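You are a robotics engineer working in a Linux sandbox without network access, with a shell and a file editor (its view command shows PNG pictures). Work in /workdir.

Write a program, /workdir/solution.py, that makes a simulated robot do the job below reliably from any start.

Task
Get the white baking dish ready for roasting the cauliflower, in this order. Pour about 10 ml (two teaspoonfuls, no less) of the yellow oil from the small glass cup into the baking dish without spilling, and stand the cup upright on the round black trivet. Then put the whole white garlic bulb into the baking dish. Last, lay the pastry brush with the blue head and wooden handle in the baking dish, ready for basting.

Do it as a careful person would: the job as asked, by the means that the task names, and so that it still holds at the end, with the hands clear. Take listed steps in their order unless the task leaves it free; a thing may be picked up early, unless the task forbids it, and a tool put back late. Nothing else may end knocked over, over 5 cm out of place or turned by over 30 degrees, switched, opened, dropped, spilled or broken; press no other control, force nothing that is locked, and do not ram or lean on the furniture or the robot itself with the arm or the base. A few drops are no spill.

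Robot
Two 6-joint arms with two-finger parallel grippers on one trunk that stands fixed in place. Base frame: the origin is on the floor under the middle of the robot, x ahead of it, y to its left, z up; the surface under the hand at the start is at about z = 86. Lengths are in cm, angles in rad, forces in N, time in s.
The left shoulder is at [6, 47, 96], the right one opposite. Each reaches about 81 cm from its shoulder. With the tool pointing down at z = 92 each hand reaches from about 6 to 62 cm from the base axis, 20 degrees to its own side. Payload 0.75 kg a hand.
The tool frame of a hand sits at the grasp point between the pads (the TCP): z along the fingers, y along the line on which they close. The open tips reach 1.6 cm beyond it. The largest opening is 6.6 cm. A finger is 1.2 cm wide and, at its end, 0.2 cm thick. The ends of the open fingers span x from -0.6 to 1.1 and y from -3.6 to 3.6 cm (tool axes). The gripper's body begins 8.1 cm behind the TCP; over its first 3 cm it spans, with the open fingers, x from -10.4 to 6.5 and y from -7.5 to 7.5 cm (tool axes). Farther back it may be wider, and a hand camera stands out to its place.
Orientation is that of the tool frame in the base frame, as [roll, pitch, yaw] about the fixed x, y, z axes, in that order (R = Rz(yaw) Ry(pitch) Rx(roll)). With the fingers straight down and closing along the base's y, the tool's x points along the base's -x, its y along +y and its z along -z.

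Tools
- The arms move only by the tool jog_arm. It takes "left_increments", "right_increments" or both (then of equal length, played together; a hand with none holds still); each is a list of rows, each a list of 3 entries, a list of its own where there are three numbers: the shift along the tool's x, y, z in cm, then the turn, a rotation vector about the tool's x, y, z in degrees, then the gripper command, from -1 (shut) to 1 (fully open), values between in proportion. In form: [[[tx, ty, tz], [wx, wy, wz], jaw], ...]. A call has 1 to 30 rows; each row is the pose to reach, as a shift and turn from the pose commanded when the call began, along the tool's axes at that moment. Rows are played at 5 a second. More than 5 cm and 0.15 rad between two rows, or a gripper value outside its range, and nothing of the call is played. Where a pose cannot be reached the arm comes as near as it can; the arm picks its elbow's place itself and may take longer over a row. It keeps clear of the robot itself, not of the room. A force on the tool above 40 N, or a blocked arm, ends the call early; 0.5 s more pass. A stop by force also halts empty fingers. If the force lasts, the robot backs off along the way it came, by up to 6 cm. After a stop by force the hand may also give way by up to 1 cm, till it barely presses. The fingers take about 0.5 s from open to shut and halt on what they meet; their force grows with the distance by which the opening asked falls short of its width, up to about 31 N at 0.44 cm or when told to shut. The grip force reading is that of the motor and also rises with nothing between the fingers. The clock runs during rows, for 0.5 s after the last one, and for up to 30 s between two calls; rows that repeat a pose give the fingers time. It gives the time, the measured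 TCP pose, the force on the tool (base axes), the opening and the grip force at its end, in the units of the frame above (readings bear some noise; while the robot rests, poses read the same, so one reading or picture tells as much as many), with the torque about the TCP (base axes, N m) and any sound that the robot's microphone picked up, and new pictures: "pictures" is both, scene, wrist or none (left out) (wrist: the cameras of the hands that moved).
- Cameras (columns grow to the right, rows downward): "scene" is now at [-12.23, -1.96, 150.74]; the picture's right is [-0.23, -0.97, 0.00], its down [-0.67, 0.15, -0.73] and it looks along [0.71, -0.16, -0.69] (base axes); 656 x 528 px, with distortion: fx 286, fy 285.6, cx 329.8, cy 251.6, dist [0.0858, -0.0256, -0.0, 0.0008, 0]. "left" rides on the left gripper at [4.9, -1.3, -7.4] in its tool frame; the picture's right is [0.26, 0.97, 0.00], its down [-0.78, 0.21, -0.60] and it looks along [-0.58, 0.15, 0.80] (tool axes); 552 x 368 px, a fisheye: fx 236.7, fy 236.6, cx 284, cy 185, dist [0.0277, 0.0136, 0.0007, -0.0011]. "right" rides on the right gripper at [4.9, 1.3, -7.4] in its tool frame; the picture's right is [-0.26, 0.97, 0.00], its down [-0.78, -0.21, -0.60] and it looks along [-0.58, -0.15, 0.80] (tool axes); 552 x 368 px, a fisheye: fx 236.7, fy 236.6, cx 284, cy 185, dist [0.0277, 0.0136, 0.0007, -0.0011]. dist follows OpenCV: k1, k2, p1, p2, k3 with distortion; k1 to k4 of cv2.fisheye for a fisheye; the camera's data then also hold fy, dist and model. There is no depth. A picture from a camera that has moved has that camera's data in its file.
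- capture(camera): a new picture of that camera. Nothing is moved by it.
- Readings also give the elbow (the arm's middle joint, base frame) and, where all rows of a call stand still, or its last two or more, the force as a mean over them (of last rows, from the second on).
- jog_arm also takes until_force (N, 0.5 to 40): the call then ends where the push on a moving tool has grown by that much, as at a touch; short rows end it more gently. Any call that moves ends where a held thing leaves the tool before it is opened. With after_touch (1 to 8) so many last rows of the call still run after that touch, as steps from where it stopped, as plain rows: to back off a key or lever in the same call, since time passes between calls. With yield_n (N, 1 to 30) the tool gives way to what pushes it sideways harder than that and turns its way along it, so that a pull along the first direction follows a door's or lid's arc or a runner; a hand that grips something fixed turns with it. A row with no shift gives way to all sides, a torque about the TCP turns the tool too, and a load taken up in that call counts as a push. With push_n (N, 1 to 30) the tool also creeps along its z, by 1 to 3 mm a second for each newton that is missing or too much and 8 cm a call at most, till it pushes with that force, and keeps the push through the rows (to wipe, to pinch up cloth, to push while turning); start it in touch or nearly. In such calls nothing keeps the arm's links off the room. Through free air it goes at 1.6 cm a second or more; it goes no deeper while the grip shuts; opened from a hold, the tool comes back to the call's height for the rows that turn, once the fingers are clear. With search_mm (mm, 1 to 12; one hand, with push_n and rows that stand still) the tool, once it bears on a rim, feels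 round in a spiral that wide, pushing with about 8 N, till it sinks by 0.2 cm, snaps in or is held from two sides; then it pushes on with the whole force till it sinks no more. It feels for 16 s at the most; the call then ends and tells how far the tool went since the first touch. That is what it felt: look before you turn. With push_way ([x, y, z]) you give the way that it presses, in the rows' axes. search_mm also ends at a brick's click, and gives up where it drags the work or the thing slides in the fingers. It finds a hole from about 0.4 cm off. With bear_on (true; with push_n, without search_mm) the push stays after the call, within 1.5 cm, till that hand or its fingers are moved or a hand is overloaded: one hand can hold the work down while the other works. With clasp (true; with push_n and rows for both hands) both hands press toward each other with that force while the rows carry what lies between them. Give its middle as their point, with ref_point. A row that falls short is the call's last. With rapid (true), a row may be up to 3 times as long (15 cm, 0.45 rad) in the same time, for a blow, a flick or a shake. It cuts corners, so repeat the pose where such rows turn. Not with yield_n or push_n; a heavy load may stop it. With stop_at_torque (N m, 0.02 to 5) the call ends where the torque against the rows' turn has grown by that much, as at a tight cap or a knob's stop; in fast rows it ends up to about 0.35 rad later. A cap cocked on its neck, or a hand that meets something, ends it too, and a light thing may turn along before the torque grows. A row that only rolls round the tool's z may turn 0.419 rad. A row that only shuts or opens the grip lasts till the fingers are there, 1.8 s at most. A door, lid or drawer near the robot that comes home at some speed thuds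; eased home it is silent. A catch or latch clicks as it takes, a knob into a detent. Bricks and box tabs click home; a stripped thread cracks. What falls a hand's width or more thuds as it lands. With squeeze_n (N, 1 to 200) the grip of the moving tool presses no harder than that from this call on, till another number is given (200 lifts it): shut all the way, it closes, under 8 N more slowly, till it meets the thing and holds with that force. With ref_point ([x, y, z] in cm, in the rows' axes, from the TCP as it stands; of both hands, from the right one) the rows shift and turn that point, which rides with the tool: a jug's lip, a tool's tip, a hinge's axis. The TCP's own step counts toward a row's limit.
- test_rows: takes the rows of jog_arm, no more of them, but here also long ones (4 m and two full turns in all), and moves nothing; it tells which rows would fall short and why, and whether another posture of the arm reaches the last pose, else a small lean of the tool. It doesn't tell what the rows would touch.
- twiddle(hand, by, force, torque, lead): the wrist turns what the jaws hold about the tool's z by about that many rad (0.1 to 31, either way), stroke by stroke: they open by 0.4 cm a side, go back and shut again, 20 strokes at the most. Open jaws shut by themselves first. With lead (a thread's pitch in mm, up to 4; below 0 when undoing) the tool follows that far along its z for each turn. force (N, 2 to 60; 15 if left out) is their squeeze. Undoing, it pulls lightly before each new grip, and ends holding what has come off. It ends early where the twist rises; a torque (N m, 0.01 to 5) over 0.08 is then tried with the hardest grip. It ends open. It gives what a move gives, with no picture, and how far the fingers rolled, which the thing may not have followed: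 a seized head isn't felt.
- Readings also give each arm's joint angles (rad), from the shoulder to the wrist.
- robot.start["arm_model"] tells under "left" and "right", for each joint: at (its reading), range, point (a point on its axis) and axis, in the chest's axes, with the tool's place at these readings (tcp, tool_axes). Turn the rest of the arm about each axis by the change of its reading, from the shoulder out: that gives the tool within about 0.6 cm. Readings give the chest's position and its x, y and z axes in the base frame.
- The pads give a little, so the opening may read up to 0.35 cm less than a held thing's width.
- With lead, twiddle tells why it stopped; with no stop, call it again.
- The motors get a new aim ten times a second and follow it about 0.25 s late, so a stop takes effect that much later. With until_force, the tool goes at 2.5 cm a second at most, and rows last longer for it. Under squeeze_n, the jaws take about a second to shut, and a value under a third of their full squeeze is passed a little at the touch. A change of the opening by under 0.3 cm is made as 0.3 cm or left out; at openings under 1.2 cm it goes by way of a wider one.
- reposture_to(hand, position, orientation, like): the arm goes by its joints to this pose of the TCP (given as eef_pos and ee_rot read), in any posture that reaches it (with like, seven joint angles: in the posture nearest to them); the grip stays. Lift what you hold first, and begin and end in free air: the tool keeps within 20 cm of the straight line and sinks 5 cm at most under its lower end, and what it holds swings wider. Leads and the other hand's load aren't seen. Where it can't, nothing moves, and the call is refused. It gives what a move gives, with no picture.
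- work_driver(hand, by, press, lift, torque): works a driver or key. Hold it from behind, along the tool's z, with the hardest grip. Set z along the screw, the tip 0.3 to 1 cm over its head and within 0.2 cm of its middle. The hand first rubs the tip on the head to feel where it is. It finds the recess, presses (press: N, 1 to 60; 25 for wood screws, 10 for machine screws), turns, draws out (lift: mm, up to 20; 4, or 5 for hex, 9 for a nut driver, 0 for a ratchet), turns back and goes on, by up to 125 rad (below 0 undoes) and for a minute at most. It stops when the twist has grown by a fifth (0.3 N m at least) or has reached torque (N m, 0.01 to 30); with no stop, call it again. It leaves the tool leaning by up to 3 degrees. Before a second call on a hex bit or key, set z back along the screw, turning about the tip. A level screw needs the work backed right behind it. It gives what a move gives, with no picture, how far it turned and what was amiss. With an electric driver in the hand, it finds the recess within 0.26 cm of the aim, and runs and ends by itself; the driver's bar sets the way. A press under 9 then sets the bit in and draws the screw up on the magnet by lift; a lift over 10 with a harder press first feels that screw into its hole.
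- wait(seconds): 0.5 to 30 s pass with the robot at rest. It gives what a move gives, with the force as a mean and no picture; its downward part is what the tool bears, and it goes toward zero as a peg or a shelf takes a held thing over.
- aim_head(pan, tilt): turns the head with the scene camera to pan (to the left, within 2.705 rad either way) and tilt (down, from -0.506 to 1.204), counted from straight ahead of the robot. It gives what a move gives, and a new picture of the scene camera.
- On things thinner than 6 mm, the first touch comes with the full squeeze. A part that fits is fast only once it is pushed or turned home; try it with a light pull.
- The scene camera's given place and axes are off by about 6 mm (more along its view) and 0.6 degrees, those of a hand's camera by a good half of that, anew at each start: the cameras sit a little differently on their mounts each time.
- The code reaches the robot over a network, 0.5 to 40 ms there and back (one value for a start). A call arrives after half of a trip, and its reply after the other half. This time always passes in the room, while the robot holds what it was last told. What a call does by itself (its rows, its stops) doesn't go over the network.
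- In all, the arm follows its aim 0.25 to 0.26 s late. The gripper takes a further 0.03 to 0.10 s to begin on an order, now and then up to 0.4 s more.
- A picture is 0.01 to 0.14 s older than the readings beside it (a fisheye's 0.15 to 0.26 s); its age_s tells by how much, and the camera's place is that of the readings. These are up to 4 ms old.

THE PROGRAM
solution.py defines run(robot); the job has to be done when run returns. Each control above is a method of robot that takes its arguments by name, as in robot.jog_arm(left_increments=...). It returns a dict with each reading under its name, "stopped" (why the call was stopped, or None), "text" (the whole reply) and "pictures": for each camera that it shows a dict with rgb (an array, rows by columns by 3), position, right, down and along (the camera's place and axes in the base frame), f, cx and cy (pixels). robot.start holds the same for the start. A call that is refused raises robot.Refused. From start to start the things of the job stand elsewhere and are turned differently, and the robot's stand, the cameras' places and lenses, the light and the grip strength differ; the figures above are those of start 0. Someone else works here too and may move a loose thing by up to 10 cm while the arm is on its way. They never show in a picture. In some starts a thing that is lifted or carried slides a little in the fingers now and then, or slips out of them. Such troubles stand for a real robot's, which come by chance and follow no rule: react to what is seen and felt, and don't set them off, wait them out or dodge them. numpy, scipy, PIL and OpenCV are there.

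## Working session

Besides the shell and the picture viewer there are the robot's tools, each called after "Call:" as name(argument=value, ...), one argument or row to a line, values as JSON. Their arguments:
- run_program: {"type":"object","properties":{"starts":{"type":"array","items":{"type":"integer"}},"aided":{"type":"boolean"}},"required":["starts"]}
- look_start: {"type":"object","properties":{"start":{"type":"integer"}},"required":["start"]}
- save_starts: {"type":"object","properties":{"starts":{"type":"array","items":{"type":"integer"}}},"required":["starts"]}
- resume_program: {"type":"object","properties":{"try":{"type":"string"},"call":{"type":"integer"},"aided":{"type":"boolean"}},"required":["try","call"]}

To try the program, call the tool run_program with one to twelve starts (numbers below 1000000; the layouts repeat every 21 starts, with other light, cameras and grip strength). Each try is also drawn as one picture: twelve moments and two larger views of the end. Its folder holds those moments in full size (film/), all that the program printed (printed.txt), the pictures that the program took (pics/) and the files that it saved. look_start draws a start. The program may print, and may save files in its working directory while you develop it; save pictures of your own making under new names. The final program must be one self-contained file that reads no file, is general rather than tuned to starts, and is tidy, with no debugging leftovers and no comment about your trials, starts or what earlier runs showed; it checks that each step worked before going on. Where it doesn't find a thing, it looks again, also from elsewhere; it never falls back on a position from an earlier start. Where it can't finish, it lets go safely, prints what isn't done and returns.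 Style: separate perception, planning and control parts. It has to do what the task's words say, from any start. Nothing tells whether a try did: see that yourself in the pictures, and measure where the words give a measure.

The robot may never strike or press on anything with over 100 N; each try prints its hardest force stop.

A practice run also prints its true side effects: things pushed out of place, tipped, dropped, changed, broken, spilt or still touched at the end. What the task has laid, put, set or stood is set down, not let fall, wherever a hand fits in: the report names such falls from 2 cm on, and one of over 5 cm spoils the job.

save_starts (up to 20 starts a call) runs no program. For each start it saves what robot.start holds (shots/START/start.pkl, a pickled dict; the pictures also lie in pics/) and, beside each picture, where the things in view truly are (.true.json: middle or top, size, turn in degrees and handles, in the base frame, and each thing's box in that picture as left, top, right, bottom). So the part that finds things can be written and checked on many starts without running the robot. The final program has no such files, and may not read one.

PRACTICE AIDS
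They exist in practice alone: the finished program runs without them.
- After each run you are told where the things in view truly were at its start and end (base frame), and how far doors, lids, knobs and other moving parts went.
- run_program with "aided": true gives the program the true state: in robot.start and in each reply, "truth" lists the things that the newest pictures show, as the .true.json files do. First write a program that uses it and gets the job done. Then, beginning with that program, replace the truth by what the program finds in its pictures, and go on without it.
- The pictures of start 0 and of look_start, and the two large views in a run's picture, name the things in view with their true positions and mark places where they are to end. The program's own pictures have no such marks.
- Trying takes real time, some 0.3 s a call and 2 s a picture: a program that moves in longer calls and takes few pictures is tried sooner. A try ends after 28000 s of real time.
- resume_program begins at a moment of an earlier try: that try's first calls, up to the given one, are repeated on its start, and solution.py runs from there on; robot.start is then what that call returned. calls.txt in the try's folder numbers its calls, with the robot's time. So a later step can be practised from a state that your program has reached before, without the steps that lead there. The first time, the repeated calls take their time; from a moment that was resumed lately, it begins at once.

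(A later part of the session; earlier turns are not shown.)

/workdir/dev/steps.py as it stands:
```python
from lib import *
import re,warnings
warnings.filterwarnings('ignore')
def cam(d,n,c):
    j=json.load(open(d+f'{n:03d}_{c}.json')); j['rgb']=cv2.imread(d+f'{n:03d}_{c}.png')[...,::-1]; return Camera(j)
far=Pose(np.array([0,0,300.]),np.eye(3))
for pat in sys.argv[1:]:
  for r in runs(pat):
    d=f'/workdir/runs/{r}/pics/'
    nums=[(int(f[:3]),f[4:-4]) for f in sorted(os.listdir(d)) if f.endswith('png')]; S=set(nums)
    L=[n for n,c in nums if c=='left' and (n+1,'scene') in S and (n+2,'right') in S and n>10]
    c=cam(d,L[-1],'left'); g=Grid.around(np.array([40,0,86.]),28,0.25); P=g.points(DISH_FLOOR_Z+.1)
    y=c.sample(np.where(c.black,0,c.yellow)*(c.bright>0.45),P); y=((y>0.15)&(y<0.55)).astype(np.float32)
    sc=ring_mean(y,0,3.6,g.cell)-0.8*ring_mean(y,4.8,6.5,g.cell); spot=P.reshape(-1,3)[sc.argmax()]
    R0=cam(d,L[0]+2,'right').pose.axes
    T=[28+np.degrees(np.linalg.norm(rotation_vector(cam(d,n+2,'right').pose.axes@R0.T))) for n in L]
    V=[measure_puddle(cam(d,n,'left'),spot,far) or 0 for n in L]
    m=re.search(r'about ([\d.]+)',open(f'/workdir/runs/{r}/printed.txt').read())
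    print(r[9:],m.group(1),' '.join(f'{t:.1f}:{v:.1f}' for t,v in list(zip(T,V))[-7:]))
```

Call:
run_program(
  starts=[630002,630003,630006,630007,630008,630012,630013,630015,630017,630020,630023,630024],
  aided=true,
)

```text
start 630002: the program ran to its end; ended at 130 s after 60 calls; force stops 0; side effects: spilled 29 ml or g; oil cup is still touched; something was spilt; picture: runs/069_start630002/film.png
truly, at the start (base frame, cm): glass oil cup middle [73.3, -22.0, 88.2], turned -168.0 degrees; baking dish middle [33.3, -1.5, 88.7], turned -101.0 degrees; trivet middle [39.5, -45.3, 86.9], turned -45.0 degrees; garlic bulb middle [37.6, -23.1, 88.6], turned -83.0 degrees; pastry brush middle [39.5, 22.9, 86.6], turned -163.0 degrees; seasoning dish middle [58.2, -21.8, 87.2], turned -91.0 degrees; salt dish middle [59.0, 1.0, 87.2], turned -91.0 degrees; pepper dish middle [58.8, -9.8, 87.2], turned -90.0 degrees
truly, at the end (base frame, cm): glass oil cup middle [48.5, -27.8, 95.8], turned 165.0 degrees; baking dish middle [33.3, -1.5, 88.7], turned -101.0 degrees; trivet middle [39.5, -45.3, 86.9], turned -45.0 degrees; garlic bulb middle [37.6, -23.1, 88.6], turned -83.0 degrees; pastry brush middle [39.5, 22.9, 86.6], turned -163.0 degrees; seasoning dish middle [58.2, -21.8, 87.2], turned -91.0 degrees; pepper dish middle [58.8, -9.8, 87.2], turned -90.0 degrees; salt dish middle [59.0, 1.0, 87.2], turned -91.0 degrees; garlic dish middle [77.6, -33.7, 87.2], turned -93.0 degrees; hot plate dial middle [59.4, 55.5, 89.2], turned to -0.0 degrees (shut 0.0, open -240.0); butter pat middle [78.2, -8.5, 87.6]; butter bowl middle [78.0, -6.9, 88.1], turned -90.0 degrees; teaspoon middle [57.5, -58.0, 86.7], turned -86.0 degrees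; butter pat middle [80.4, -6.1, 88.2]; steel pot middle [73.5, 58.5, 99.9], turned -90.0 degrees; small mixing bowl middle [72.5, -58.5, 89.9], turned -90.0 degrees
truly, parts that move: hot plate dial turns from 0 (shut) to -240 (open) degrees: -0 at the start, -0 to -0 on the way, -0 at the end

start 630003: the program ran to its end; ended at 130 s after 62 calls; force stops 0; side effects: spilled 29 ml or g; oil cup is still touched; something was spilt; picture: runs/069_start630003/film.png
truly, at the start (base frame, cm): glass oil cup middle [73.1, -24.3, 88.2], turned -148.0 degrees; baking dish middle [37.9, -0.7, 88.7], turned -86.0 degrees; trivet middle [54.7, -42.9, 86.9], turned -177.0 degrees; garlic bulb middle [38.2, -35.4, 88.6], turned 175.0 degrees; pastry brush middle [46.8, 27.6, 86.6], turned -155.0 degrees; hot plate dial middle [59.4, 50.5, 89.2], turned to -0.0 degrees (shut 0.0, open -240.0); seasoning dish middle [58.2, -26.9, 87.2], turned -91.0 degrees; pepper dish middle [58.8, -14.8, 87.2], turned -90.0 degrees; salt dish middle [59.0, -4.0, 87.2], turned -91.0 degrees
truly, at the end (base frame, cm): glass oil cup middle [41.3, -29.1, 95.6], turned -168.0 degrees; baking dish middle [37.9, -0.7, 88.7], turned -86.0 degrees; trivet middle [54.7, -42.9, 86.9], turned -177.0 degrees; garlic bulb middle [38.2, -35.4, 88.6], turned 175.0 degrees; pastry brush middle [46.8, 27.6, 86.6], turned -155.0 degrees; seasoning dish middle [58.2, -26.9, 87.2], turned -91.0 degrees; pepper dish middle [58.8, -14.8, 87.2], turned -90.0 degrees; salt dish middle [59.0, -4.0, 87.2], turned -91.0 degrees; hot plate dial middle [59.4, 50.5, 89.2], turned to -0.0 degrees (shut 0.0, open -240.0); garlic dish middle [77.6, -38.7, 87.2], turned -93.0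 degrees; butter pat middle [78.2, -13.5, 87.6]; butter bowl middle [78.0, -11.9, 88.1], turned -90.0 degrees; steel pot middle [73.5, 53.5, 99.9], turned -90.0 degrees; butter pat middle [80.4, -11.1, 88.2]; teaspoon middle [57.5, -63.0, 86.7], turned -86.0 degrees
truly, parts that move: hot plate dial turns from 0 (shut) to -240 (open) degrees: -0 at the start, -0 to -0 on the way, -0 at the end

start 630006: the program ran to its end; ended at 133 s after 61 calls; force stops 0; side effects: spilled 23 ml or g; oil cup is still touched; something was spilt; picture: runs/069_start630006/film.png
truly, at the start (base frame, cm): glass oil cup middle [77.2, -23.5, 88.2], turned 100.0 degrees; baking dish middle [35.4, -1.2, 88.7], turned 0.0 degrees; trivet middle [32.6, -44.8, 86.9], turned 13.0 degrees; garlic bulb middle [32.0, -21.3, 88.6], turned -163.0 degrees; pastry brush middle [30.7, 30.9, 86.6], turned 6.0 degrees; seasoning dish middle [58.2, -21.8, 87.2], turned -91.0 degrees; pepper dish middle [58.8, -9.8, 87.2], turned -90.0 degrees; salt dish middle [59.0, 1.0, 87.2], turned -91.0 degrees
truly, at the end (base frame, cm): glass oil cup middle [47.6, -28.9, 95.8], turned 102.0 degrees; baking dish middle [35.4, -1.2, 88.7], turned 0.0 degrees; trivet middle [32.6, -44.8, 86.9], turned 13.0 degrees; garlic bulb middle [32.0, -21.3, 88.6], turned -163.0 degrees; pastry brush middle [30.7, 30.9, 86.6], turned 6.0 degrees; seasoning dish middle [58.2, -21.8, 87.2], turned -91.0 degrees; pepper dish middle [58.8, -9.8, 87.2], turned -90.0 degrees; salt dish middle [59.0, 1.0, 87.2], turned -91.0 degrees; hot plate dial middle [59.4, 55.5, 89.2], turned to -0.0 degrees (shut 0.0, open -240.0); garlic dish middle [77.6, -33.7, 87.2], turned -93.0 degrees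; teaspoon middle [57.5, -58.0, 86.7], turned -86.0 degrees; butter pat middle [78.2, -8.5, 87.6]; butter bowl middle [78.0, -6.9, 88.1], turned -90.0 degrees; butter pat middle [80.4, -6.1, 88.2]; steel pot middle [73.5, 58.5, 99.9], turned -90.0 degrees; small mixing bowl middle [72.5, -58.5, 89.9], turned -90.0 degrees
truly, parts that move: hot plate dial turns from 0 (shut) to -240 (open) degrees: -0 at the start, -0 to -0 on the way, -0 at the end

start 630007: the program ran to its end; ended at 126 s after 60 calls; force stops 0; side effects: spilled 25 ml or g; oil cup is still touched; something was spilt; picture: runs/069_start630007/film.png
truly, at the start (base frame, cm): glass oil cup middle [69.8, -26.6, 88.2], turned 34.0 degrees; baking dish middle [35.4, -9.8, 88.7], turned 1.0 degrees; trivet middle [34.8, -50.0, 86.9], turned -5.0 degrees; garlic bulb middle [38.6, -29.1, 88.6], turned 160.0 degrees; pastry brush middle [46.4, 23.7, 86.6], turned 20.0 degrees; hot plate dial middle [59.4, 50.5, 89.2], turned to -0.0 degrees (shut 0.0, open -240.0); steel pot middle [73.5, 53.5, 99.9], turned -90.0 degrees; seasoning dish middle [58.2, -26.8, 87.2], turned -91.0 degrees; hot plate middle [73.4, 53.5, 89.7], turned -90.0 degrees; pepper dish middle [58.8, -14.8, 87.2], turned -90.0 degrees
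truly, at the end (base frame, cm): glass oil cup middle [41.3, -28.9, 95.4], turned 29.0 degrees; baking dish middle [35.4, -9.8, 88.7], turned 1.0 degrees; trivet middle [34.8, -50.0, 86.9], turned -5.0 degrees; garlic bulb middle [38.6, -29.1, 88.6], turned 160.0 degrees; pastry brush middle [46.4, 23.7, 86.6], turned 20.0 degrees; seasoning dish middle [58.2, -26.8, 87.2], turned -91.0 degrees; pepper dish middle [58.8, -14.8, 87.2], turned -90.0 degrees; salt dish middle [59.0, -4.0, 87.2], turned -91.0 degrees; hot plate dial middle [59.4, 50.5, 89.2], turned to -0.0 degrees (shut 0.0, open -240.0); garlic dish middle [77.6, -38.7, 87.2], turned -93.0 degrees; butter pat middle [78.2, -13.5, 87.6]; steel pot middle [73.5, 53.5, 99.9], turned -90.0 degrees; butter bowl middle [78.0, -11.9, 88.1], turned -90.0 degrees; teaspoon middle [57.5, -63.0, 86.7], turned -86.0 degrees; butter pat middle [80.4, -11.1, 88.2]
truly, parts that move: hot plate dial turns from 0 (shut) to -240 (open) degrees: -0 at the start, -0 to -0 on the way, -0 at the end

start 630008: the program ran to its end; ended at 131 s after 62 calls; force stops 0; side effects: spilled 22 ml or g; oil cup is still touched; something was spilt; picture: runs/069_start630008/film.png
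truly, at the start (base frame, cm): glass oil cup middle [72.7, -23.3, 88.2], turned -14.0 degrees; baking dish middle [34.9, -8.9, 88.7], turned 174.0 degrees; trivet middle [41.8, -47.2, 86.9], turned -14.0 degrees; garlic bulb middle [33.6, -28.2, 88.6], turned 72.0 degrees; pastry brush middle [43.1, 18.0, 86.6], turned 161.0 degrees; hot plate dial middle [59.4, 50.5, 89.2], turned to -0.0 degrees (shut 0.0, open -240.0); seasoning dish middle [58.2, -26.9, 87.2], turned -91.0 degrees; steel pot middle [73.5, 53.5, 99.9], turned -90.0 degrees; pepper dish middle [58.8, -14.8, 87.2], turned -90.0 degrees; hot plate middle [73.4, 53.5, 89.7], turned -90.0 degrees
truly, at the end (base frame, cm): glass oil cup middle [39.5, -30.4, 95.6], turned 14.0 degrees; baking dish middle [34.9, -8.9, 88.7], turned 174.0 degrees; trivet middle [41.8, -47.2, 86.9], turned -14.0 degrees; garlic bulb middle [33.6, -28.2, 88.6], turned 72.0 degrees; pastry brush middle [43.1, 18.0, 86.6], turned 161.0 degrees; seasoning dish middle [58.2, -26.9, 87.2], turned -91.0 degrees; pepper dish middle [58.8, -14.8, 87.2], turned -90.0 degrees; hot plate dial middle [59.4, 50.5, 89.2], turned to -0.0 degrees (shut 0.0, open -240.0); salt dish middle [59.0, -4.0, 87.2], turned -91.0 degrees; steel pot middle [73.5, 53.5, 99.9], turned -90.0 degrees; garlic dish middle [77.6, -38.7, 87.2], turned -93.0 degrees
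truly, parts that move: hot plate dial turns from 0 (shut) to -240 (open) degrees: -0 at the start, -0 to -0 on the way, -0 at the end

start 630012: the program ran to its end; ended at 127 s after 60 calls; force stops 0; side effects: spilled 21 ml or g; oil cup is still touched; something was spilt; picture: runs/069_start630012/film.png
truly, at the start (base frame, cm): glass oil cup middle [73.1, -34.8, 88.2], turned -82.0 degrees; baking dish middle [42.5, -4.7, 88.7], turned 87.0 degrees; trivet middle [36.8, -45.4, 86.9], turned 167.0 degrees; garlic bulb middle [47.5, -28.1, 88.6], turned 145.0 degrees; pastry brush middle [45.6, 24.0, 86.6], turned -102.0 degrees; hot plate dial middle [64.4, 50.5, 89.2], turned to -0.0 degrees (shut 0.0, open -240.0); seasoning dish middle [63.2, -26.8, 87.2], turned -91.0 degrees; steel pot middle [78.5, 53.5, 99.9], turned -90.0 degrees; pepper dish middle [63.8, -14.8, 87.2], turned -90.0 degrees; hot plate middle [78.4, 53.5, 89.7], turned -90.0 degrees
truly, at the end (base frame, cm): glass oil cup middle [40.7, -28.8, 95.4], turned -69.0 degrees; baking dish middle [42.5, -4.7, 88.7], turned 87.0 degrees; trivet middle [36.8, -45.4, 86.9], turned 167.0 degrees; garlic bulb middle [47.5, -28.1, 88.6], turned 145.0 degrees; pastry brush middle [45.6, 24.0, 86.6], turned -102.0 degrees; seasoning dish middle [63.2, -26.8, 87.2], turned -91.0 degrees; pepper dish middle [63.8, -14.8, 87.2], turned -90.0 degrees; salt dish middle [64.0, -4.0, 87.2], turned -91.0 degrees; hot plate dial middle [64.4, 50.5, 89.2], turned to -0.0 degrees (shut 0.0, open -240.0)
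truly, parts that move: hot plate dial turns from 0 (shut) to -240 (open) degrees: -0 at the start, -0 to -0 on the way, -0 at the end

start 630013: the program ran to its end; ended at 131 s after 60 calls; force stops 0; side effects: spilled 29 ml or g; oil cup is still touched; something was spilt; picture: runs/069_start630013/film.png
truly, at the start (base frame, cm): glass oil cup middle [74.8, -22.3, 88.2], turned 58.0 degrees; baking dish middle [38.0, -1.0, 88.7], turned -90.0 degrees; trivet middle [38.8, -41.4, 86.9], turned 154.0 degrees; garlic bulb middle [38.0, -24.3, 88.6], turned 14.0 degrees; pastry brush middle [48.7, 21.8, 86.6], turned 166.0 degrees; seasoning dish middle [58.2, -21.8, 87.2], turned -91.0 degrees; salt dish middle [59.0, 1.0, 87.2], turned -91.0 degrees; pepper dish middle [58.8, -9.8, 87.2], turned -90.0 degrees
truly, at the end (base frame, cm): glass oil cup middle [40.5, -30.6, 95.6], turned 80.0 degrees; baking dish middle [38.0, -1.0, 88.7], turned -90.0 degrees; trivet middle [38.8, -41.4, 86.9], turned 154.0 degrees; garlic bulb middle [38.0, -24.3, 88.6], turned 14.0 degrees; pastry brush middle [48.7, 21.8, 86.6], turned 166.0 degrees; seasoning dish middle [58.2, -21.8, 87.2], turned -91.0 degrees; pepper dish middle [58.8, -9.8, 87.2], turned -90.0 degrees; hot plate dial middle [59.4, 55.5, 89.2], turned to -0.0 degrees (shut 0.0, open -240.0); salt dish middle [59.0, 1.0, 87.2], turned -91.0 degrees; garlic dish middle [77.6, -33.7, 87.2], turned -93.0 degrees; steel pot middle [73.5, 58.5, 99.9], turned -90.0 degrees
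truly, parts that move: hot plate dial turns from 0 (shut) to -240 (open) degrees: -0 at the start, -0 to -0 on the way, -0 at the end

start 630015: the program ran to its end; ended at 131 s after 60 calls; force stops 0; side effects: spilled 21 ml or g; oil cup is still touched; something was spilt; picture: runs/069_start630015/film.png
truly, at the start (base frame, cm): glass oil cup middle [66.6, -20.1, 88.2], turned 88.0 degrees; baking dish middle [37.3, -4.0, 88.7], turned -179.0 degrees; trivet middle [32.9, -43.5, 86.9], turned -135.0 degrees; garlic bulb middle [33.4, -24.8, 88.6], turned 71.0 degrees; pastry brush middle [39.1, 24.6, 86.6], turned 133.0 degrees; seasoning dish middle [58.2, -21.9, 87.2], turned -91.0 degrees; salt dish middle [59.0, 1.0, 87.2], turned -91.0 degrees; pepper dish middle [58.8, -9.8, 87.2], turned -90.0 degrees
truly, at the end (base frame, cm): glass oil cup middle [41.7, -28.8, 95.7], turned 79.0 degrees; baking dish middle [37.3, -4.0, 88.7], turned -179.0 degrees; trivet middle [32.9, -43.5, 86.9], turned -135.0 degrees; garlic bulb middle [33.4, -24.8, 88.6], turned 71.0 degrees; pastry brush middle [39.1, 24.6, 86.6], turned 133.0 degrees; seasoning dish middle [58.2, -21.9, 87.2], turned -91.0 degrees; pepper dish middle [58.8, -9.8, 87.2], turned -90.0 degrees; salt dish middle [59.0, 1.0, 87.2], turned -91.0 degrees; hot plate dial middle [59.4, 55.5, 89.2], turned to -0.0 degrees (shut 0.0, open -240.0); garlic dish middle [77.6, -33.7, 87.2], turned -93.0 degrees; teaspoon middle [57.5, -58.0, 86.7], turned -86.0 degrees; steel pot middle [73.5, 58.5, 99.9], turned -90.0 degrees; butter pat middle [78.2, -8.5, 87.6]; butter bowl middle [78.0, -6.9, 88.1], turned -90.0 degrees
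truly, parts that move: hot plate dial turns from 0 (shut) to -240 (open) degrees: -0 at the start, -0 to -0 on the way, -0 at the end

start 630017: the program ran to its end; ended at 128 s after 60 calls; force stops 0; side effects: spilled 24 ml or g; oil cup is still touched; something was spilt; picture: runs/069_start630017/film.png
truly, at the start (base frame, cm): glass oil cup middle [69.6, -21.9, 88.2], turned 53.0 degrees; baking dish middle [36.2, 0.2, 88.7], turned -106.0 degrees; trivet middle [32.3, -42.0, 86.9], turned -128.0 degrees; garlic bulb middle [42.5, -23.4, 88.6], turned -31.0 degrees; pastry brush middle [37.6, 25.2, 86.6], turned -176.0 degrees; hot plate dial middle [59.4, 55.5, 89.2], turned to -0.0 degrees (shut 0.0, open -240.0); steel pot middle [73.5, 58.5, 99.9], turned -90.0 degrees; hot plate middle [73.4, 58.5, 89.7], turned -90.0 degrees; teaspoon middle [57.5, -58.0, 86.7], turned -86.0 degrees
truly, at the end (base frame, cm): glass oil cup middle [41.6, -28.7, 95.7], turned 46.0 degrees; baking dish middle [36.2, 0.2, 88.7], turned -106.0 degrees; trivet middle [32.3, -42.0, 86.9], turned -128.0 degrees; garlic bulb middle [42.5, -23.4, 88.6], turned -31.0 degrees; pastry brush middle [37.6, 25.2, 86.6], turned -176.0 degrees; seasoning dish middle [58.2, -21.8, 87.2], turned -91.0 degrees; pepper dish middle [58.8, -9.8, 87.2], turned -90.0 degrees; salt dish middle [59.0, 1.0, 87.2], turned -91.0 degrees; hot plate dial middle [59.4, 55.5, 89.2], turned to -0.0 degrees (shut 0.0, open -240.0); teaspoon middle [57.5, -58.0, 86.7], turned -86.0 degrees; garlic dish middle [77.6, -33.7, 87.2], turned -93.0 degrees; steel pot middle [73.5, 58.5, 99.9], turned -90.0 degrees; butter pat middle [78.2, -8.5, 87.6]; butter bowl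 middle [78.0, -6.9, 88.1], turned -90.0 degrees
truly, parts that move: hot plate dial turns from 0 (shut) to -240 (open) degrees: -0 at the start, -0 to -0 on the way, -0 at the end

start 630020: the program ran to its end; ended at 129 s after 61 calls; force stops 0; side effects: spilled 29 ml or g; oil cup is still touched; something was spilt; picture: runs/069_start630020/film.png
truly, at the start (base frame, cm): glass oil cup middle [67.1, -15.8, 88.2], turned 178.0 degrees; baking dish middle [36.3, 2.3, 88.7], turned -167.0 degrees; trivet middle [48.9, -36.4, 86.9], turned 173.0 degrees; garlic bulb middle [30.0, -20.8, 88.6], turned -27.0 degrees; pastry brush middle [48.2, 24.9, 86.6], turned -8.0 degrees; seasoning dish middle [58.2, -21.8, 87.2], turned -91.0 degrees; pepper dish middle [58.8, -9.8, 87.2], turned -90.0 degrees; salt dish middle [59.0, 1.0, 87.2], turned -91.0 degrees
truly, at the end (base frame, cm): glass oil cup middle [42.1, -28.4, 95.8], turned 168.0 degrees; baking dish middle [36.3, 2.3, 88.7], turned -167.0 degrees; trivet middle [48.9, -36.4, 86.9], turned 173.0 degrees; garlic bulb middle [30.0, -20.8, 88.6], turned -27.0 degrees; pastry brush middle [48.2, 24.9, 86.6], turned -8.0 degrees; seasoning dish middle [58.2, -21.8, 87.2], turned -91.0 degrees; pepper dish middle [58.8, -9.8, 87.2], turned -90.0 degrees; salt dish middle [59.0, 1.0, 87.2], turned -91.0 degrees; hot plate dial middle [59.4, 55.5, 89.2], turned to -0.0 degrees (shut 0.0, open -240.0); garlic dish middle [77.6, -33.7, 87.2], turned -93.0 degrees; teaspoon middle [57.5, -58.0, 86.7], turned -86.0 degrees; steel pot middle [73.5, 58.5, 99.9], turned -90.0 degrees; butter pat middle [78.2, -8.5, 87.6]; butter bowl middle [78.0, -6.9, 88.1], turned -90.0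 degrees
truly, parts that move: hot plate dial turns from 0 (shut) to -240 (open) degrees: -0 at the start, -0 to -0 on the way, -0 at the end

start 630023: the program ran to its end; ended at 129 s after 60 calls; force stops 0; side effects: spilled 29 ml or g; oil cup is still touched; something was spilt; picture: runs/069_start630023/film.png
truly, at the start (base frame, cm): glass oil cup middle [73.3, -22.0, 88.2], turned -168.0 degrees; baking dish middle [33.3, -1.5, 88.7], turned -101.0 degrees; trivet middle [39.5, -45.3, 86.9], turned -45.0 degrees; garlic bulb middle [37.6, -23.1, 88.6], turned -83.0 degrees; pastry brush middle [39.5, 22.9, 86.6], turned -163.0 degrees; hot plate dial middle [59.4, 55.5, 89.2], turned to -0.0 degrees (shut 0.0, open -240.0); steel pot middle [73.5, 58.5, 99.9], turned -90.0 degrees; seasoning dish middle [58.2, -21.8, 87.2], turned -91.0 degrees; pepper dish middle [58.8, -9.8, 87.2], turned -90.0 degrees; hot plate middle [73.4, 58.5, 89.7], turned -90.0 degrees; salt dish middle [59.0, 1.0, 87.2], turned -91.0 degrees
truly, at the end (base frame, cm): glass oil cup middle [41.2, -28.8, 95.8], turned 170.0 degrees; baking dish middle [33.3, -1.5, 88.7], turned -101.0 degrees; trivet middle [39.5, -45.3, 86.9], turned -45.0 degrees; garlic bulb middle [37.6, -23.1, 88.6], turned -83.0 degrees; pastry brush middle [39.5, 22.9, 86.6], turned -163.0 degrees; seasoning dish middle [58.2, -21.8, 87.2], turned -91.0 degrees; pepper dish middle [58.8, -9.8, 87.2], turned -90.0 degrees; salt dish middle [59.0, 1.0, 87.2], turned -91.0 degrees; hot plate dial middle [59.4, 55.5, 89.2], turned to -0.0 degrees (shut 0.0, open -240.0); garlic dish middle [77.6, -33.7, 87.2], turned -93.0 degrees; teaspoon middle [57.5, -58.0,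 86.7], turned -86.0 degrees; steel pot middle [73.5, 58.5, 99.9], turned -90.0 degrees; butter pat middle [78.2, -8.5, 87.6]; butter bowl middle [78.0, -6.9, 88.1], turned -90.0 degrees
truly, parts that move: hot plate dial turns from 0 (shut) to -240 (open) degrees: -0 at the start, -0 to -0 on the way, -0 at the end

start 630024: the program ran to its end; ended at 133 s after 62 calls; force stops 0; side effects: spilled 26 ml or g; oil cup is still touched; something was spilt; picture: runs/069_start630024/film.png
truly, at the start (base frame, cm): glass oil cup middle [73.1, -24.3, 88.2], turned -148.0 degrees; baking dish middle [37.9, -0.7, 88.7], turned -86.0 degrees; trivet middle [54.7, -42.9, 86.9], turned -177.0 degrees; garlic bulb middle [38.2, -35.4, 88.6], turned 175.0 degrees; pastry brush middle [46.8, 27.6, 86.6], turned -155.0 degrees; seasoning dish middle [58.2, -26.8, 87.2], turned -91.0 degrees; salt dish middle [59.0, -4.0, 87.2], turned -91.0 degrees; pepper dish middle [58.8, -14.8, 87.2], turned -90.0 degrees
truly, at the end (base frame, cm): glass oil cup middle [48.4, -28.3, 95.7], turned -171.0 degrees; baking dish middle [37.9, -0.7, 88.7], turned -86.0 degrees; trivet middle [54.7, -42.9, 86.9], turned -177.0 degrees; garlic bulb middle [38.2, -35.4, 88.6], turned 175.0 degrees; pastry brush middle [46.8, 27.6, 86.6], turned -155.0 degrees; seasoning dish middle [58.2, -26.8, 87.2], turned -91.0 degrees; pepper dish middle [58.8, -14.8, 87.2], turned -90.0 degrees; salt dish middle [59.0, -4.0, 87.2], turned -91.0 degrees; butter pat middle [78.2, -13.5, 87.6]; hot plate dial middle [59.4, 50.5, 89.2], turned to -0.0 degrees (shut 0.0, open -240.0); butter bowl middle [78.0, -11.9, 88.1], turned -90.0 degrees; garlic dish middle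 [77.6, -38.7, 87.2], turned -93.0 degrees; butter pat middle [80.4, -11.1, 88.2]; parmesan bowl middle [79.0, 0.7, 88.2], turned -90.0 degrees; steel pot middle [73.5, 53.5, 99.9], turned -90.0 degrees; teaspoon middle [57.5, -63.0, 86.7], turned -86.0 degrees
truly, parts that move: hot plate dial turns from 0 (shut) to -240 (open) degrees: -0 at the start, -0 to -0 on the way, -0 at the end
```

```bash
cd /workdir/dev; cat steps2.py; cat harness.py | head -80; for s in 630003 630007 630012 630002; do echo == $s; cat ../runs/068_start$s/log.txt | cut -c1-220 | tail -25; done
```

```text
from lib import *
exec(open('steps.py').read().split('for pat')[0])
ims=[]
for r in sys.argv[1:]:
    d=f'/workdir/runs/{r}/pics/'
    nums=[(int(f[:3]),f[4:-4]) for f in sorted(os.listdir(d)) if f.endswith('png')]; S=set(nums)
    L=[n for n,c in nums if c=='left' and (n+1,'scene') in S and (n+2,'right') in S and n>10]
    c=cam(d,L[-1],'left'); g=Grid.around(np.array([40,0,86.]),28,0.25); P=g.points(DISH_FLOOR_Z+.1)
    y=c.sample(np.where(c.black,0,c.yellow)*(c.bright>0.45),P); y=((y>0.15)&(y<0.55)).astype(np.float32)
    sc=ring_mean(y,0,3.6,g.cell)-0.8*ring_mean(y,4.8,6.5,g.cell); spot=P.reshape(-1,3)[sc.argmax()]
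    R0=cam(d,L[0]+2,'right').pose.axes
    G=Grid.around(spot,7,0.0625).points(DISH_FLOOR_Z+.1)
    for n in L[-7:]:
        t=28+np.degrees(np.linalg.norm(rotation_vector(cam(d,n+2,'right').pose.axes@R0.T)))
        c=cam(d,n,'left'); px=c.project(G).astype(np.float32)
        im=np.clip(cv2.remap(c.rgb,px[...,0],px[...,1],cv2.INTER_CUBIC),0,255).astype(np.uint8).copy()
        cv2.line(im,(10,215),(10+int(8.2/.0625),215),(255,0,0),2)
        ims.append(label(im,f'{r[-2:]} {t:.1f}'))
tile(ims,7)

# ---- development harness (not part of the final program)
import pickle, time, sys
LOG=open('log.txt','w')
np.set_printoptions(precision=2,suppress=True,linewidth=220)
def say(*a): print(*a,file=LOG,flush=True)
TRUTH={}
class Recorder:
    def __init__(s,robot):
        s._r=robot; s.start=robot.start; s.Refused=robot.Refused; s.f=open('rec.pkl','wb'); s.n=0; s.tag=''; s.last=robot.start
        s.put('start',{},robot.start)
    def put(s,name,kw,rep):
        f=sys._getframe(2); st=[]
        while f: st.append(f.f_code.co_name); f=f.f_back
        tag='cal' if 'calibrate' in st else s.tag or '/'.join(x for x in st[::-1] if x in vars(Job) and x not in ('persist','scene'))
        TRUTH.update({t['name']:t for t in rep.get('truth',[])})
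        pickle.dump((s.n,name,tag,{k:v for k,v in kw.items() if 'increments' not in k},rep),s.f); s.f.flush()
    def __getattr__(s,name):
        def f(**kw):
            rep=getattr(s._r,name)(**kw); s.n+=1; s.last=rep; s.put(name,kw,rep)
            if rep.get('stopped'): say('STOPPED',s.n,rep['stopped'])
            if 'sound' in rep.get('text','').lower() or 'thud' in rep.get('text','').lower(): say('SOUND',s.n,[l for l in rep['text'].split('\n') if 'sound' in l.lower() or 'thud' in l.lower()])
            return rep
        return f
def truth(rep,name):
    for t in rep.get('truth',[]):
        if t['name']==name: return t
MOVES=open('moves.pkl','wb')
_follow=Arm.follow
def follow(s,path,*a,**kw):
    b=s.joints; r=_follow(s,path,*a,**kw); g=s.kinematics.forward(path[-1]); p=s.pose; L=s.link.readings; h=s.hand
    say(f"#{s.link.robot.n} t{L['time_s']} {h[0]}",g.position.round(1),'err',(p.position-g.position).round(1),np.degrees(rotation_vector(p.axes@g.axes.T)).round(),'q',s.joints[2:].round(1),'w',s.opening,r or '')
    pickle.dump((h,b,s.joints,path[-1],s.link.joint_readings(h)-s.command,s.sense,s.jaw),MOVES); MOVES.flush()
    return r
Arm.follow=follow
def show(v):
    if isinstance(v,Pose): return f"{v.position} yaw {bearing(v.axes[:,0]):.0f} tilt {math.degrees(math.acos(np.clip(v.axes[2,2],-1,1))):.1f}"
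    if isinstance(v,(tuple,list)): return '('+', '.join(show(x) for x in v[:3])+')'
    return f'{v:.2f}' if isinstance(v,float) else str(v)
FINDS=open('finds.pkl','wb'); QUAL=[]
_climb=climb
def climb(*a,**k):
    r=_climb(*a,**k); QUAL.append(r[1]); return r
def logged(name,thing):
    if name not in globals(): return
    f=globals()[name]
    def g(*a,**k):
        QUAL.clear(); t0=time.time(); r=f(*a,**k); t=TRUTH.get(thing)
        cams=a[0] if isinstance(a[0],list) else [a[0]]
        say('   ',name,'w' if cams[0].fisheye else 's',show(r),f'q{max(QUAL,default=0):.2f} {time.time()-t0:.1f}s','| true',t and (t['centre'],t.get('yaw'),t.get('tilt')),'cup '+show(a[2]) if name=='measure_puddle' else '')
        pickle.dump((name,REC.n,[c.pose.position for c in cams],[c.pose.axes for c in cams],[(x.position,x.axes) if isinstance(x,Pose) else x for x in a[1:]],(r.position,r.axes) if isinstance(r,Pose) else r),FINDS); FINDS.flush()
        return r
    globals()[name]=g
for _n,_t in dict(find_dish='baking dish',find_trivet='trivet',find_cup='glass oil cup',find_held_cup='glass oil cup',measure_puddle='glass oil cup',find_garlic='garlic bulb',find_brush='pastry brush',find_garlic_in_dish='garlic bulb',find_brush_in_dish='pastry brush',dish_misfit='baking dish').items(): logged(_n,_t)
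_take=Arm.take
def take(s,*a):
    try: _take(s,*a)
    finally: say('    take',s.opening,s.link.readings[s.hand+'_grip_force'])
Arm.take=take
_fit=Calibration.fit
def fit(s,v):
    t=time.time(); r=_fit(s,v); say('cal',r,round(time.time()-t),np.degrees(s.values[:6]),np.degrees(s.values[12:18])); np.save('cal.npy',s.values); return r
Calibration.fit=fit
_print=print
def print(*a,**k):
    _print(*a,**k)
    if 'file' not in k: _print('PRINT',*a,file=LOG,flush=True)
_run=run
def run(robot):
    global REC
    REC=Recorder(robot); (globals().get('experiment') or _run)(REC)
== 630003
    dish_misfit s 0.00 q0.25 0.4s | true ([37.9, -0.7, 88.7], -86.0, 0) 
#115 t163.2 r [36.3  5.6 95.3] err [0. 0. 0.] [ 0.  0. -0.] q [ 1.3  1.1  1.  -0.7] w 0.53 
    measure_puddle w 9.47 q0.49 0.2s | true ([36.7, 5.0, 91.3], -117.0, 54) cup [38.51  4.59 92.84] yaw 70 tilt 54.5
    measure_puddle s 9.76 q0.33 0.3s | true ([36.7, 5.0, 91.3], -117.0, 54) cup [38.51  4.59 92.84] yaw 70 tilt 54.5
    measure_puddle w 12.38 q0.55 0.2s | true ([36.7, 5.0, 91.3], -117.0, 54) cup [38.51  4.59 92.84] yaw 70 tilt 54.5
    dish_misfit s 0.00 q0.25 0.4s | true ([37.9, -0.7, 88.7], -86.0, 0) 
#120 t167.7 r [36.3  5.6 95.3] err [ 0.  0. -0.] [-0. -0.  0.] q [ 1.3  1.1  1.  -0.7] w 0.53 
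    measure_puddle w 10.86 q0.45 0.2s | true ([36.7, 5.0, 91.3], -116.0, 55) cup [38.57  4.54 92.78] yaw 70 tilt 55.1
    measure_puddle s 11.89 q0.35 0.3s | true ([36.7, 5.0, 91.3], -116.0, 55) cup [38.57  4.54 92.78] yaw 70 tilt 55.1
    measure_puddle w 14.68 q0.55 0.2s | true ([36.8, 5.0, 91.3], -116.0, 55) cup [38.57  4.54 92.78] yaw 70 tilt 55.1
#124 t171.3 r [34.2  6.4 94.1] err [ 0.1 -0.1  0.3] [ 0. -0.  0.] q [ 1.4  0.6  0.6 -0.6] w 0.53 
#125 t173.4 r [33.9  6.5 97.4] err [ 0.  -0.1 -0. ] [-0.  0. -0.] q [ 1.4  0.4  0.7 -0.4] w 0.53 
#126 t175.7 r [31.8  0.9 97.2] err [-0.  0. -0.] [-0. -0. -0.] q [ 1.7 -0.1  0.4 -0.1] w 0.53 
PRINT Poured about 12.2 ml.
#127 t180.0 l [ 33.9  49.5 112. ] err [-0. -0.  0.] [-0.  0.  0.] q [ 1.6 -0.   1.8  0. ] w 6.6 
    find_held_cup w [34.85 -0.56 97.75] yaw 70 tilt 0.8 q0.00 0.5s | true ([34.7, -0.7, 95.4], -121.0, 0) 
#129 t185.3 r [ 40.6 -31.3  97.2] err [-0.1  0.1 -0.2] [ 1.  1. -0.] q [ 2.3 -0.3  0.4  0.2] w 0.53 
#130 t189.1 r [ 40.9 -31.7  99.2] err [-0.2 -0.1 -0.4] [ 0.  0. -0.] q [ 2.3  0.7  0.6 -0.7] w 0.51 
#131 t193.0 r [ 41.7 -33.3 100.2] err [-0.2 -0.  -0.4] [-0.  1.  0.] q [ 2.2  1.1  1.  -0.9] w 0.51 
#132 t196.9 r [ 43.  -35.7 100.7] err [-0.   0.1 -0.1] [-1. -1.  1.] q [ 2.1  1.3  1.3 -0.9] w 0.51 
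#133 t200.8 r [ 44.6 -38.6 101. ] err [-0.   0.2 -0.1] [ 0. -0.  0.] q [ 2.   1.5  1.6 -0.8] w 0.51 
#136 t214.1 r [ 43.  -35.7 100.7] err [0.1 0.  0.3] [ 1.  1. -0.] q [ 2.1  1.3  1.4 -0.9] w 0.51 
#137 t216.8 r [ 41.7 -33.3 100.2] err [ 0.2 -0.   0. ] [ 1. -0. -0.] q [ 2.2  1.1  1.  -0.9] w 0.51 
#138 t219.5 r [ 40.9 -31.7  99.2] err [-0.   0.1  0.2] [ 0. -0. -0.] q [ 2.2  0.7  0.6 -0.7] w 0.51 
#139 t222.3 r [ 40.6 -31.3  97.2] err [0.1 0.2 0.4] [ 1. -1.  0.] q [ 2.3 -0.4  0.4  0.2] w 0.51 
== 630007
    dish_misfit s 0.00 q0.22 0.4s | true ([35.4, -9.8, 88.7], 1.0, 0) 
#104 t150.2 r [ 34.9 -11.6  95.2] err [-0.   0.   0.1] [0. 0. 0.] q [ 1.3  0.6  1.6 -0.7] w 0.42 
    measure_puddle w 10.21 q0.64 0.2s | true ([35.6, -13.1, 91.5], 84.0, 54) cup [ 37.45 -12.42  92.91] yaw 90 tilt 54.3
    measure_puddle s 8.23 q0.32 0.3s | true ([35.6, -13.1, 91.5], 84.0, 54) cup [ 37.45 -12.42  92.91] yaw 90 tilt 54.3
    measure_puddle w 8.17 q0.32 0.3s | true ([35.6, -13.1, 91.5], 84.0, 54) cup [ 37.45 -12.42  92.91] yaw 90 tilt 54.3
    dish_misfit s 0.00 q0.23 0.4s | true ([35.4, -9.8, 88.7], 1.0, 0) 
#109 t154.7 r [ 35.  -11.6  95.2] err [ 0.1 -0.   0. ] [-0.  0.  0.] q [ 1.3  0.6  1.7 -0.7] w 0.42 
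    measure_puddle w 11.23 q0.64 0.2s | true ([35.6, -13.1, 91.5], 84.0, 55) cup [ 37.6  -12.46  92.82] yaw 91 tilt 55.2
    measure_puddle s 9.34 q0.33 0.3s | true ([35.6, -13.1, 91.5], 84.0, 55) cup [ 37.6  -12.46  92.82] yaw 91 tilt 55.2
    measure_puddle w 7.30 q0.36 0.2s | true ([35.6, -13.1, 91.5], 84.0, 55) cup [ 37.6  -12.46  92.82] yaw 91 tilt 55.2
#113 t158.3 r [ 32.8 -12.1  94.1] err [ 0.2 -0.1 -0. ] [-0. -1.  0.] q [ 1.7  0.5  1.  -0.9] w 0.42 
#114 t160.4 r [ 32.5 -12.1  97.4] err [-0.1 -0.2  0.1] [-0. -0.  0.] q [ 1.8  0.4  1.  -0.8] w 0.42 
#115 t162.7 r [ 31.5 -18.1  97.2] err [-0.   0.  -0.2] [ 0.  0. -0.] q [ 2.2  0.3  0.6 -1. ] w 0.42 
PRINT Poured about 11.2 ml.
#116 t167.0 l [ 33.9  49.4 112. ] err [-0.1 -0.2  0. ] [-0.  0. -0.] q [1.6 0.  1.8 0. ] w 6.61 
    find_held_cup w [ 34.97 -18.78  97.6 ] yaw 82 tilt 0.5 q0.00 0.5s | true ([34.8, -19.1, 95.4], 74.0, 1) 
#118 t170.5 r [ 39.6 -25.8  97.3] err [-0.2 -0.1 -0.1] [-0.  0.  0.] q [ 2.1 -0.3  0.6  0.1] w 0.42 
#119 t174.4 r [ 39.9 -26.2  99.3] err [-0.1  0.1 -0.3] [0. 0. 0.] q [ 2.1  0.5  0.8 -0.5] w 0.42 
#120 t178.4 r [ 41.  -27.7 100.3] err [ 0.   0.  -0.1] [ 0. -0.  0.] q [ 2.   0.9  1.1 -0.7] w 0.42 
#121 t182.3 r [ 42.6 -29.9 100.8] err [-0.  -0.1 -0.2] [-0. -0. -0.] q [ 1.9  1.2  1.5 -0.8] w 0.39 
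#122 t186.2 r [ 44.6 -32.6 101.1] err [ 0.1  0.1 -0. ] [0. 0. 0.] q [ 1.8  1.4  1.8 -0.7] w 0.39 
#125 t199.4 r [ 42.6 -29.9 100.8] err [-0.1 -0.2  0.1] [ 0.  0. -0.] q [ 1.9  1.2  1.5 -0.8] w 0.39 
#126 t202.2 r [ 41.  -27.7 100.3] err [-0.   0.1  0. ] [0. 0. 0.] q [ 2.   0.9  1.1 -0.7] w 0.39 
#127 t204.9 r [ 39.9 -26.2  99.3] err [ 0.1 -0.1  0.1] [-0. -0.  0.] q [ 2.   0.5  0.8 -0.5] w 0.39 
#128 t207.6 r [ 39.6 -25.8  97.3] err [0.  0.2 0.2] [ 1. -0.  0.] q [ 2.1 -0.3  0.6  0.1] w 0.39 
== 630012
    dish_misfit s -0.00 q0.22 0.3s | true ([42.5, -4.7, 88.7], 87.0, 0) 
#108 t155.3 r [42.4  2.  95.7] err [-0.   0.   0.1] [ 0. -0.  0.] q [ 1.   1.1  1.2 -0.5] w 0.38 
    measure_puddle w 10.37 q0.50 0.2s | true ([41.9, 1.6, 91.8], -59.0, 57) cup [44.6   1.07 92.84] yaw 64 tilt 56.4
    measure_puddle s 9.41 q0.33 0.3s | true ([41.9, 1.6, 91.8], -59.0, 57) cup [44.6   1.07 92.84] yaw 64 tilt 56.4
    measure_puddle w 10.54 q0.55 0.2s | true ([42.0, 1.6, 91.8], -59.0, 57) cup [44.6   1.07 92.84] yaw 64 tilt 56.4
    dish_misfit s 0.00 q0.23 0.4s | true ([42.5, -4.7, 88.7], 87.0, 0) 
#113 t159.8 r [42.5  1.9 95.7] err [-0.  0.  0.] [ 0. -0.  0.] q [ 1.   1.1  1.2 -0.5] w 0.38 
    measure_puddle w 10.17 q0.51 0.2s | true ([42.0, 1.6, 91.7], -59.0, 58) cup [44.64  1.04 92.79] yaw 64 tilt 57.4
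    measure_puddle s 10.07 q0.32 0.2s | true ([42.0, 1.6, 91.7], -59.0, 58) cup [44.64  1.04 92.79] yaw 64 tilt 57.4
    measure_puddle w 10.24 q0.56 0.2s | true ([42.1, 1.6, 91.7], -59.0, 58) cup [44.64  1.04 92.79] yaw 64 tilt 57.4
#117 t163.6 r [40.1  3.1 94.5] err [0.1 0.1 0.2] [ 0. -0.  0.] q [ 1.2  0.6  0.9 -0.4] w 0.38 
#118 t165.7 r [39.8  3.3 97.8] err [-0.2 -0.1 -0.2] [-1.  0. -0.] q [ 1.2  0.4  0.9 -0.3] w 0.38 
#119 t168.1 r [36.9 -2.  97.5] err [-0.   0.  -0.1] [-0.  0.  0.] q [ 1.6  0.   0.7 -0.2] w 0.35 
PRINT Poured about 10.9 ml.
#120 t172.0 l [ 33.9  49.4 112. ] err [ 0.  -0.1  0.1] [-0. -0. -0.] q [ 1.6  0.   1.8 -0. ] w 6.59 
    find_held_cup w [40.09 -3.54 97.65] yaw 64 tilt 0.6 q0.00 0.5s | true ([39.1, -3.7, 95.5], -45.0, 1) 
#122 t176.4 r [ 39.4 -26.   97.5] err [-0.1  0.1 -0.2] [0. 0. 0.] q [ 2.2 -0.1  0.6 -0. ] w 0.35 
#123 t180.3 r [ 39.8 -26.4  99.5] err [-0.2 -0.1 -0.2] [ 0.  0. -0.] q [ 2.1  0.7  0.8 -0.6] w 0.35 
#124 t184.3 r [ 40.9 -27.9 100.4] err [-0.1  0.  -0.1] [-0.  0.  0.] q [ 2.   1.   1.1 -0.8] w 0.35 
#125 t188.2 r [ 42.6 -30.2 100.8] err [-0.   0.1  0. ] [-0. -0.  0.] q [ 2.   1.3  1.5 -0.8] w 0.35 
#126 t192.1 r [ 44.5 -32.9 101.4] err [-0.  0.  0.] [ 0. -0.  0.] q [ 1.9  1.5  1.8 -0.7] w 0.35 
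#129 t205.3 r [ 42.6 -30.2 100.8] err [0.1 0.1 0.2] [ 1.  0. -0.] q [ 2.   1.3  1.5 -0.8] w 0.35 
#130 t208.1 r [ 40.9 -27.9 100.4] err [ 0.1 -0.1  0.1] [0. 0. 0.] q [ 2.   1.   1.1 -0.8] w 0.35 
#131 t210.8 r [ 39.8 -26.4  99.5] err [-0.  -0.1 -0.1] [ 0. -0. -0.] q [ 2.1  0.7  0.8 -0.6] w 0.35 
#132 t213.5 r [ 39.4 -26.   97.5] err [-0.  -0.   0.3] [ 0. -0. -0.] q [ 2.2 -0.1  0.6  0. ] w 0.35 
== 630002
    dish_misfit s 0.00 q0.25 0.4s | true ([33.3, -1.5, 88.7], -101.0, 0) 
#93 t144.8 r [31.9  2.4 95.3] err [ 0.1 -0.1  0. ] [ 0. -1.  0.] q [ 1.3  1.   1.2 -0.9] w 0.46 
    measure_puddle w 7.37 q0.55 0.2s | true ([32.5, 2.4, 91.5], -117.0, 49) cup [34.65  2.17 92.99] yaw 89 tilt 48.5
    measure_puddle s 0.00 q0.03 0.2s | true ([32.5, 2.4, 91.5], -117.0, 49) cup [34.65  2.17 92.99] yaw 89 tilt 48.5
    measure_puddle w 7.40 q0.48 0.4s | true ([32.5, 2.4, 91.5], -117.0, 49) cup [34.65  2.17 92.99] yaw 89 tilt 48.5
    dish_misfit s 0.00 q0.23 0.4s | true ([33.3, -1.5, 88.7], -101.0, 0) 
#98 t149.7 r [32.1  2.4 95.4] err [-0. -0.  0.] [-0.  0. -0.] q [ 1.3  1.   1.3 -0.8] w 0.46 
    measure_puddle w 11.06 q0.58 0.2s | true ([32.4, 2.4, 91.5], -116.0, 52) cup [34.61  2.21 92.87] yaw 89 tilt 51.2
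    measure_puddle s 0.00 q0.19 0.3s | true ([32.4, 2.4, 91.5], -116.0, 52) cup [34.61  2.21 92.87] yaw 89 tilt 51.2
    measure_puddle w 11.03 q0.53 0.2s | true ([32.4, 2.4, 91.5], -116.0, 52) cup [34.61  2.21 92.87] yaw 89 tilt 51.2
#102 t153.2 r [30.1  2.5 94.4] err [ 0.2 -0.   0.1] [-0. -0.  0.] q [ 1.5  0.8  0.9 -1. ] w 0.46 
#103 t155.3 r [29.8  2.5 97.7] err [-0.  -0.  -0.1] [-0. -0.  0.] q [ 1.5  0.7  0.8 -0.9] w 0.46 
#104 t157.7 r [29.5 -3.5 97.4] err [ 0.   0.1 -0. ] [0. 0. 0.] q [ 1.9  0.6  0.5 -1.1] w 0.46 
PRINT Poured about 11.1 ml.
#105 t161.4 l [ 33.9  49.4 112. ] err [-0.2  0.  -0.1] [-1.  0. -1.] q [ 1.6  0.   1.8 -0. ] w 6.6 
    find_held_cup w [32.92 -3.67 97.73] yaw 89 tilt 2.4 q0.00 0.5s | true ([32.5, -3.5, 95.4], -127.0, 1) 
#107 t166.1 r [ 45.9 -25.7  97.4] err [-0.3  0.1 -0.3] [0. 1. 0.] q [ 2.  -0.2  0.4 -0. ] w 0.46 
#108 t170.1 r [ 46.2 -26.2  99.3] err [ 0.  -0.   0.1] [ 1.  0. -0.] q [ 2.   0.7  0.7 -0.6] w 0.46 
#109 t174.0 r [ 47.2 -27.7 100.3] err [ 0.1  0.  -0.1] [-0. -0.  0.] q [ 1.9  1.1  1.  -0.8] w 0.46 
#110 t178.0 r [ 48.8 -30.  100.7] err [-0.1  0.1  0.1] [ 0. -0.  0.] q [ 1.8  1.3  1.3 -0.8] w 0.44 
#111 t181.9 r [ 50.6 -32.7 101.1] err [ 0.1  0.1 -0.1] [ 0.  0. -0.] q [ 1.7  1.6  1.6 -0.7] w 0.44 
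#114 t195.2 r [ 48.8 -30.  100.7] err [ 0.1 -0.   0.1] [ 0.  0. -0.] q [ 1.8  1.3  1.3 -0.8] w 0.43 
#115 t198.0 r [ 47.2 -27.7 100.3] err [-0.1 -0.   0.1] [-0. -0. -0.] q [ 1.9  1.1  1.  -0.8] w 0.43 
#116 t200.7 r [ 46.2 -26.2  99.3] err [-0.1 -0.  -0. ] [ 0. -0.  0.] q [ 2.   0.7  0.7 -0.6] w 0.43 
#117 t203.4 r [ 45.9 -25.7  97.4] err [-0.   0.1  0.2] [ 0. -0.  0.] q [ 2.  -0.2  0.4 -0. ] w 0.43 
```

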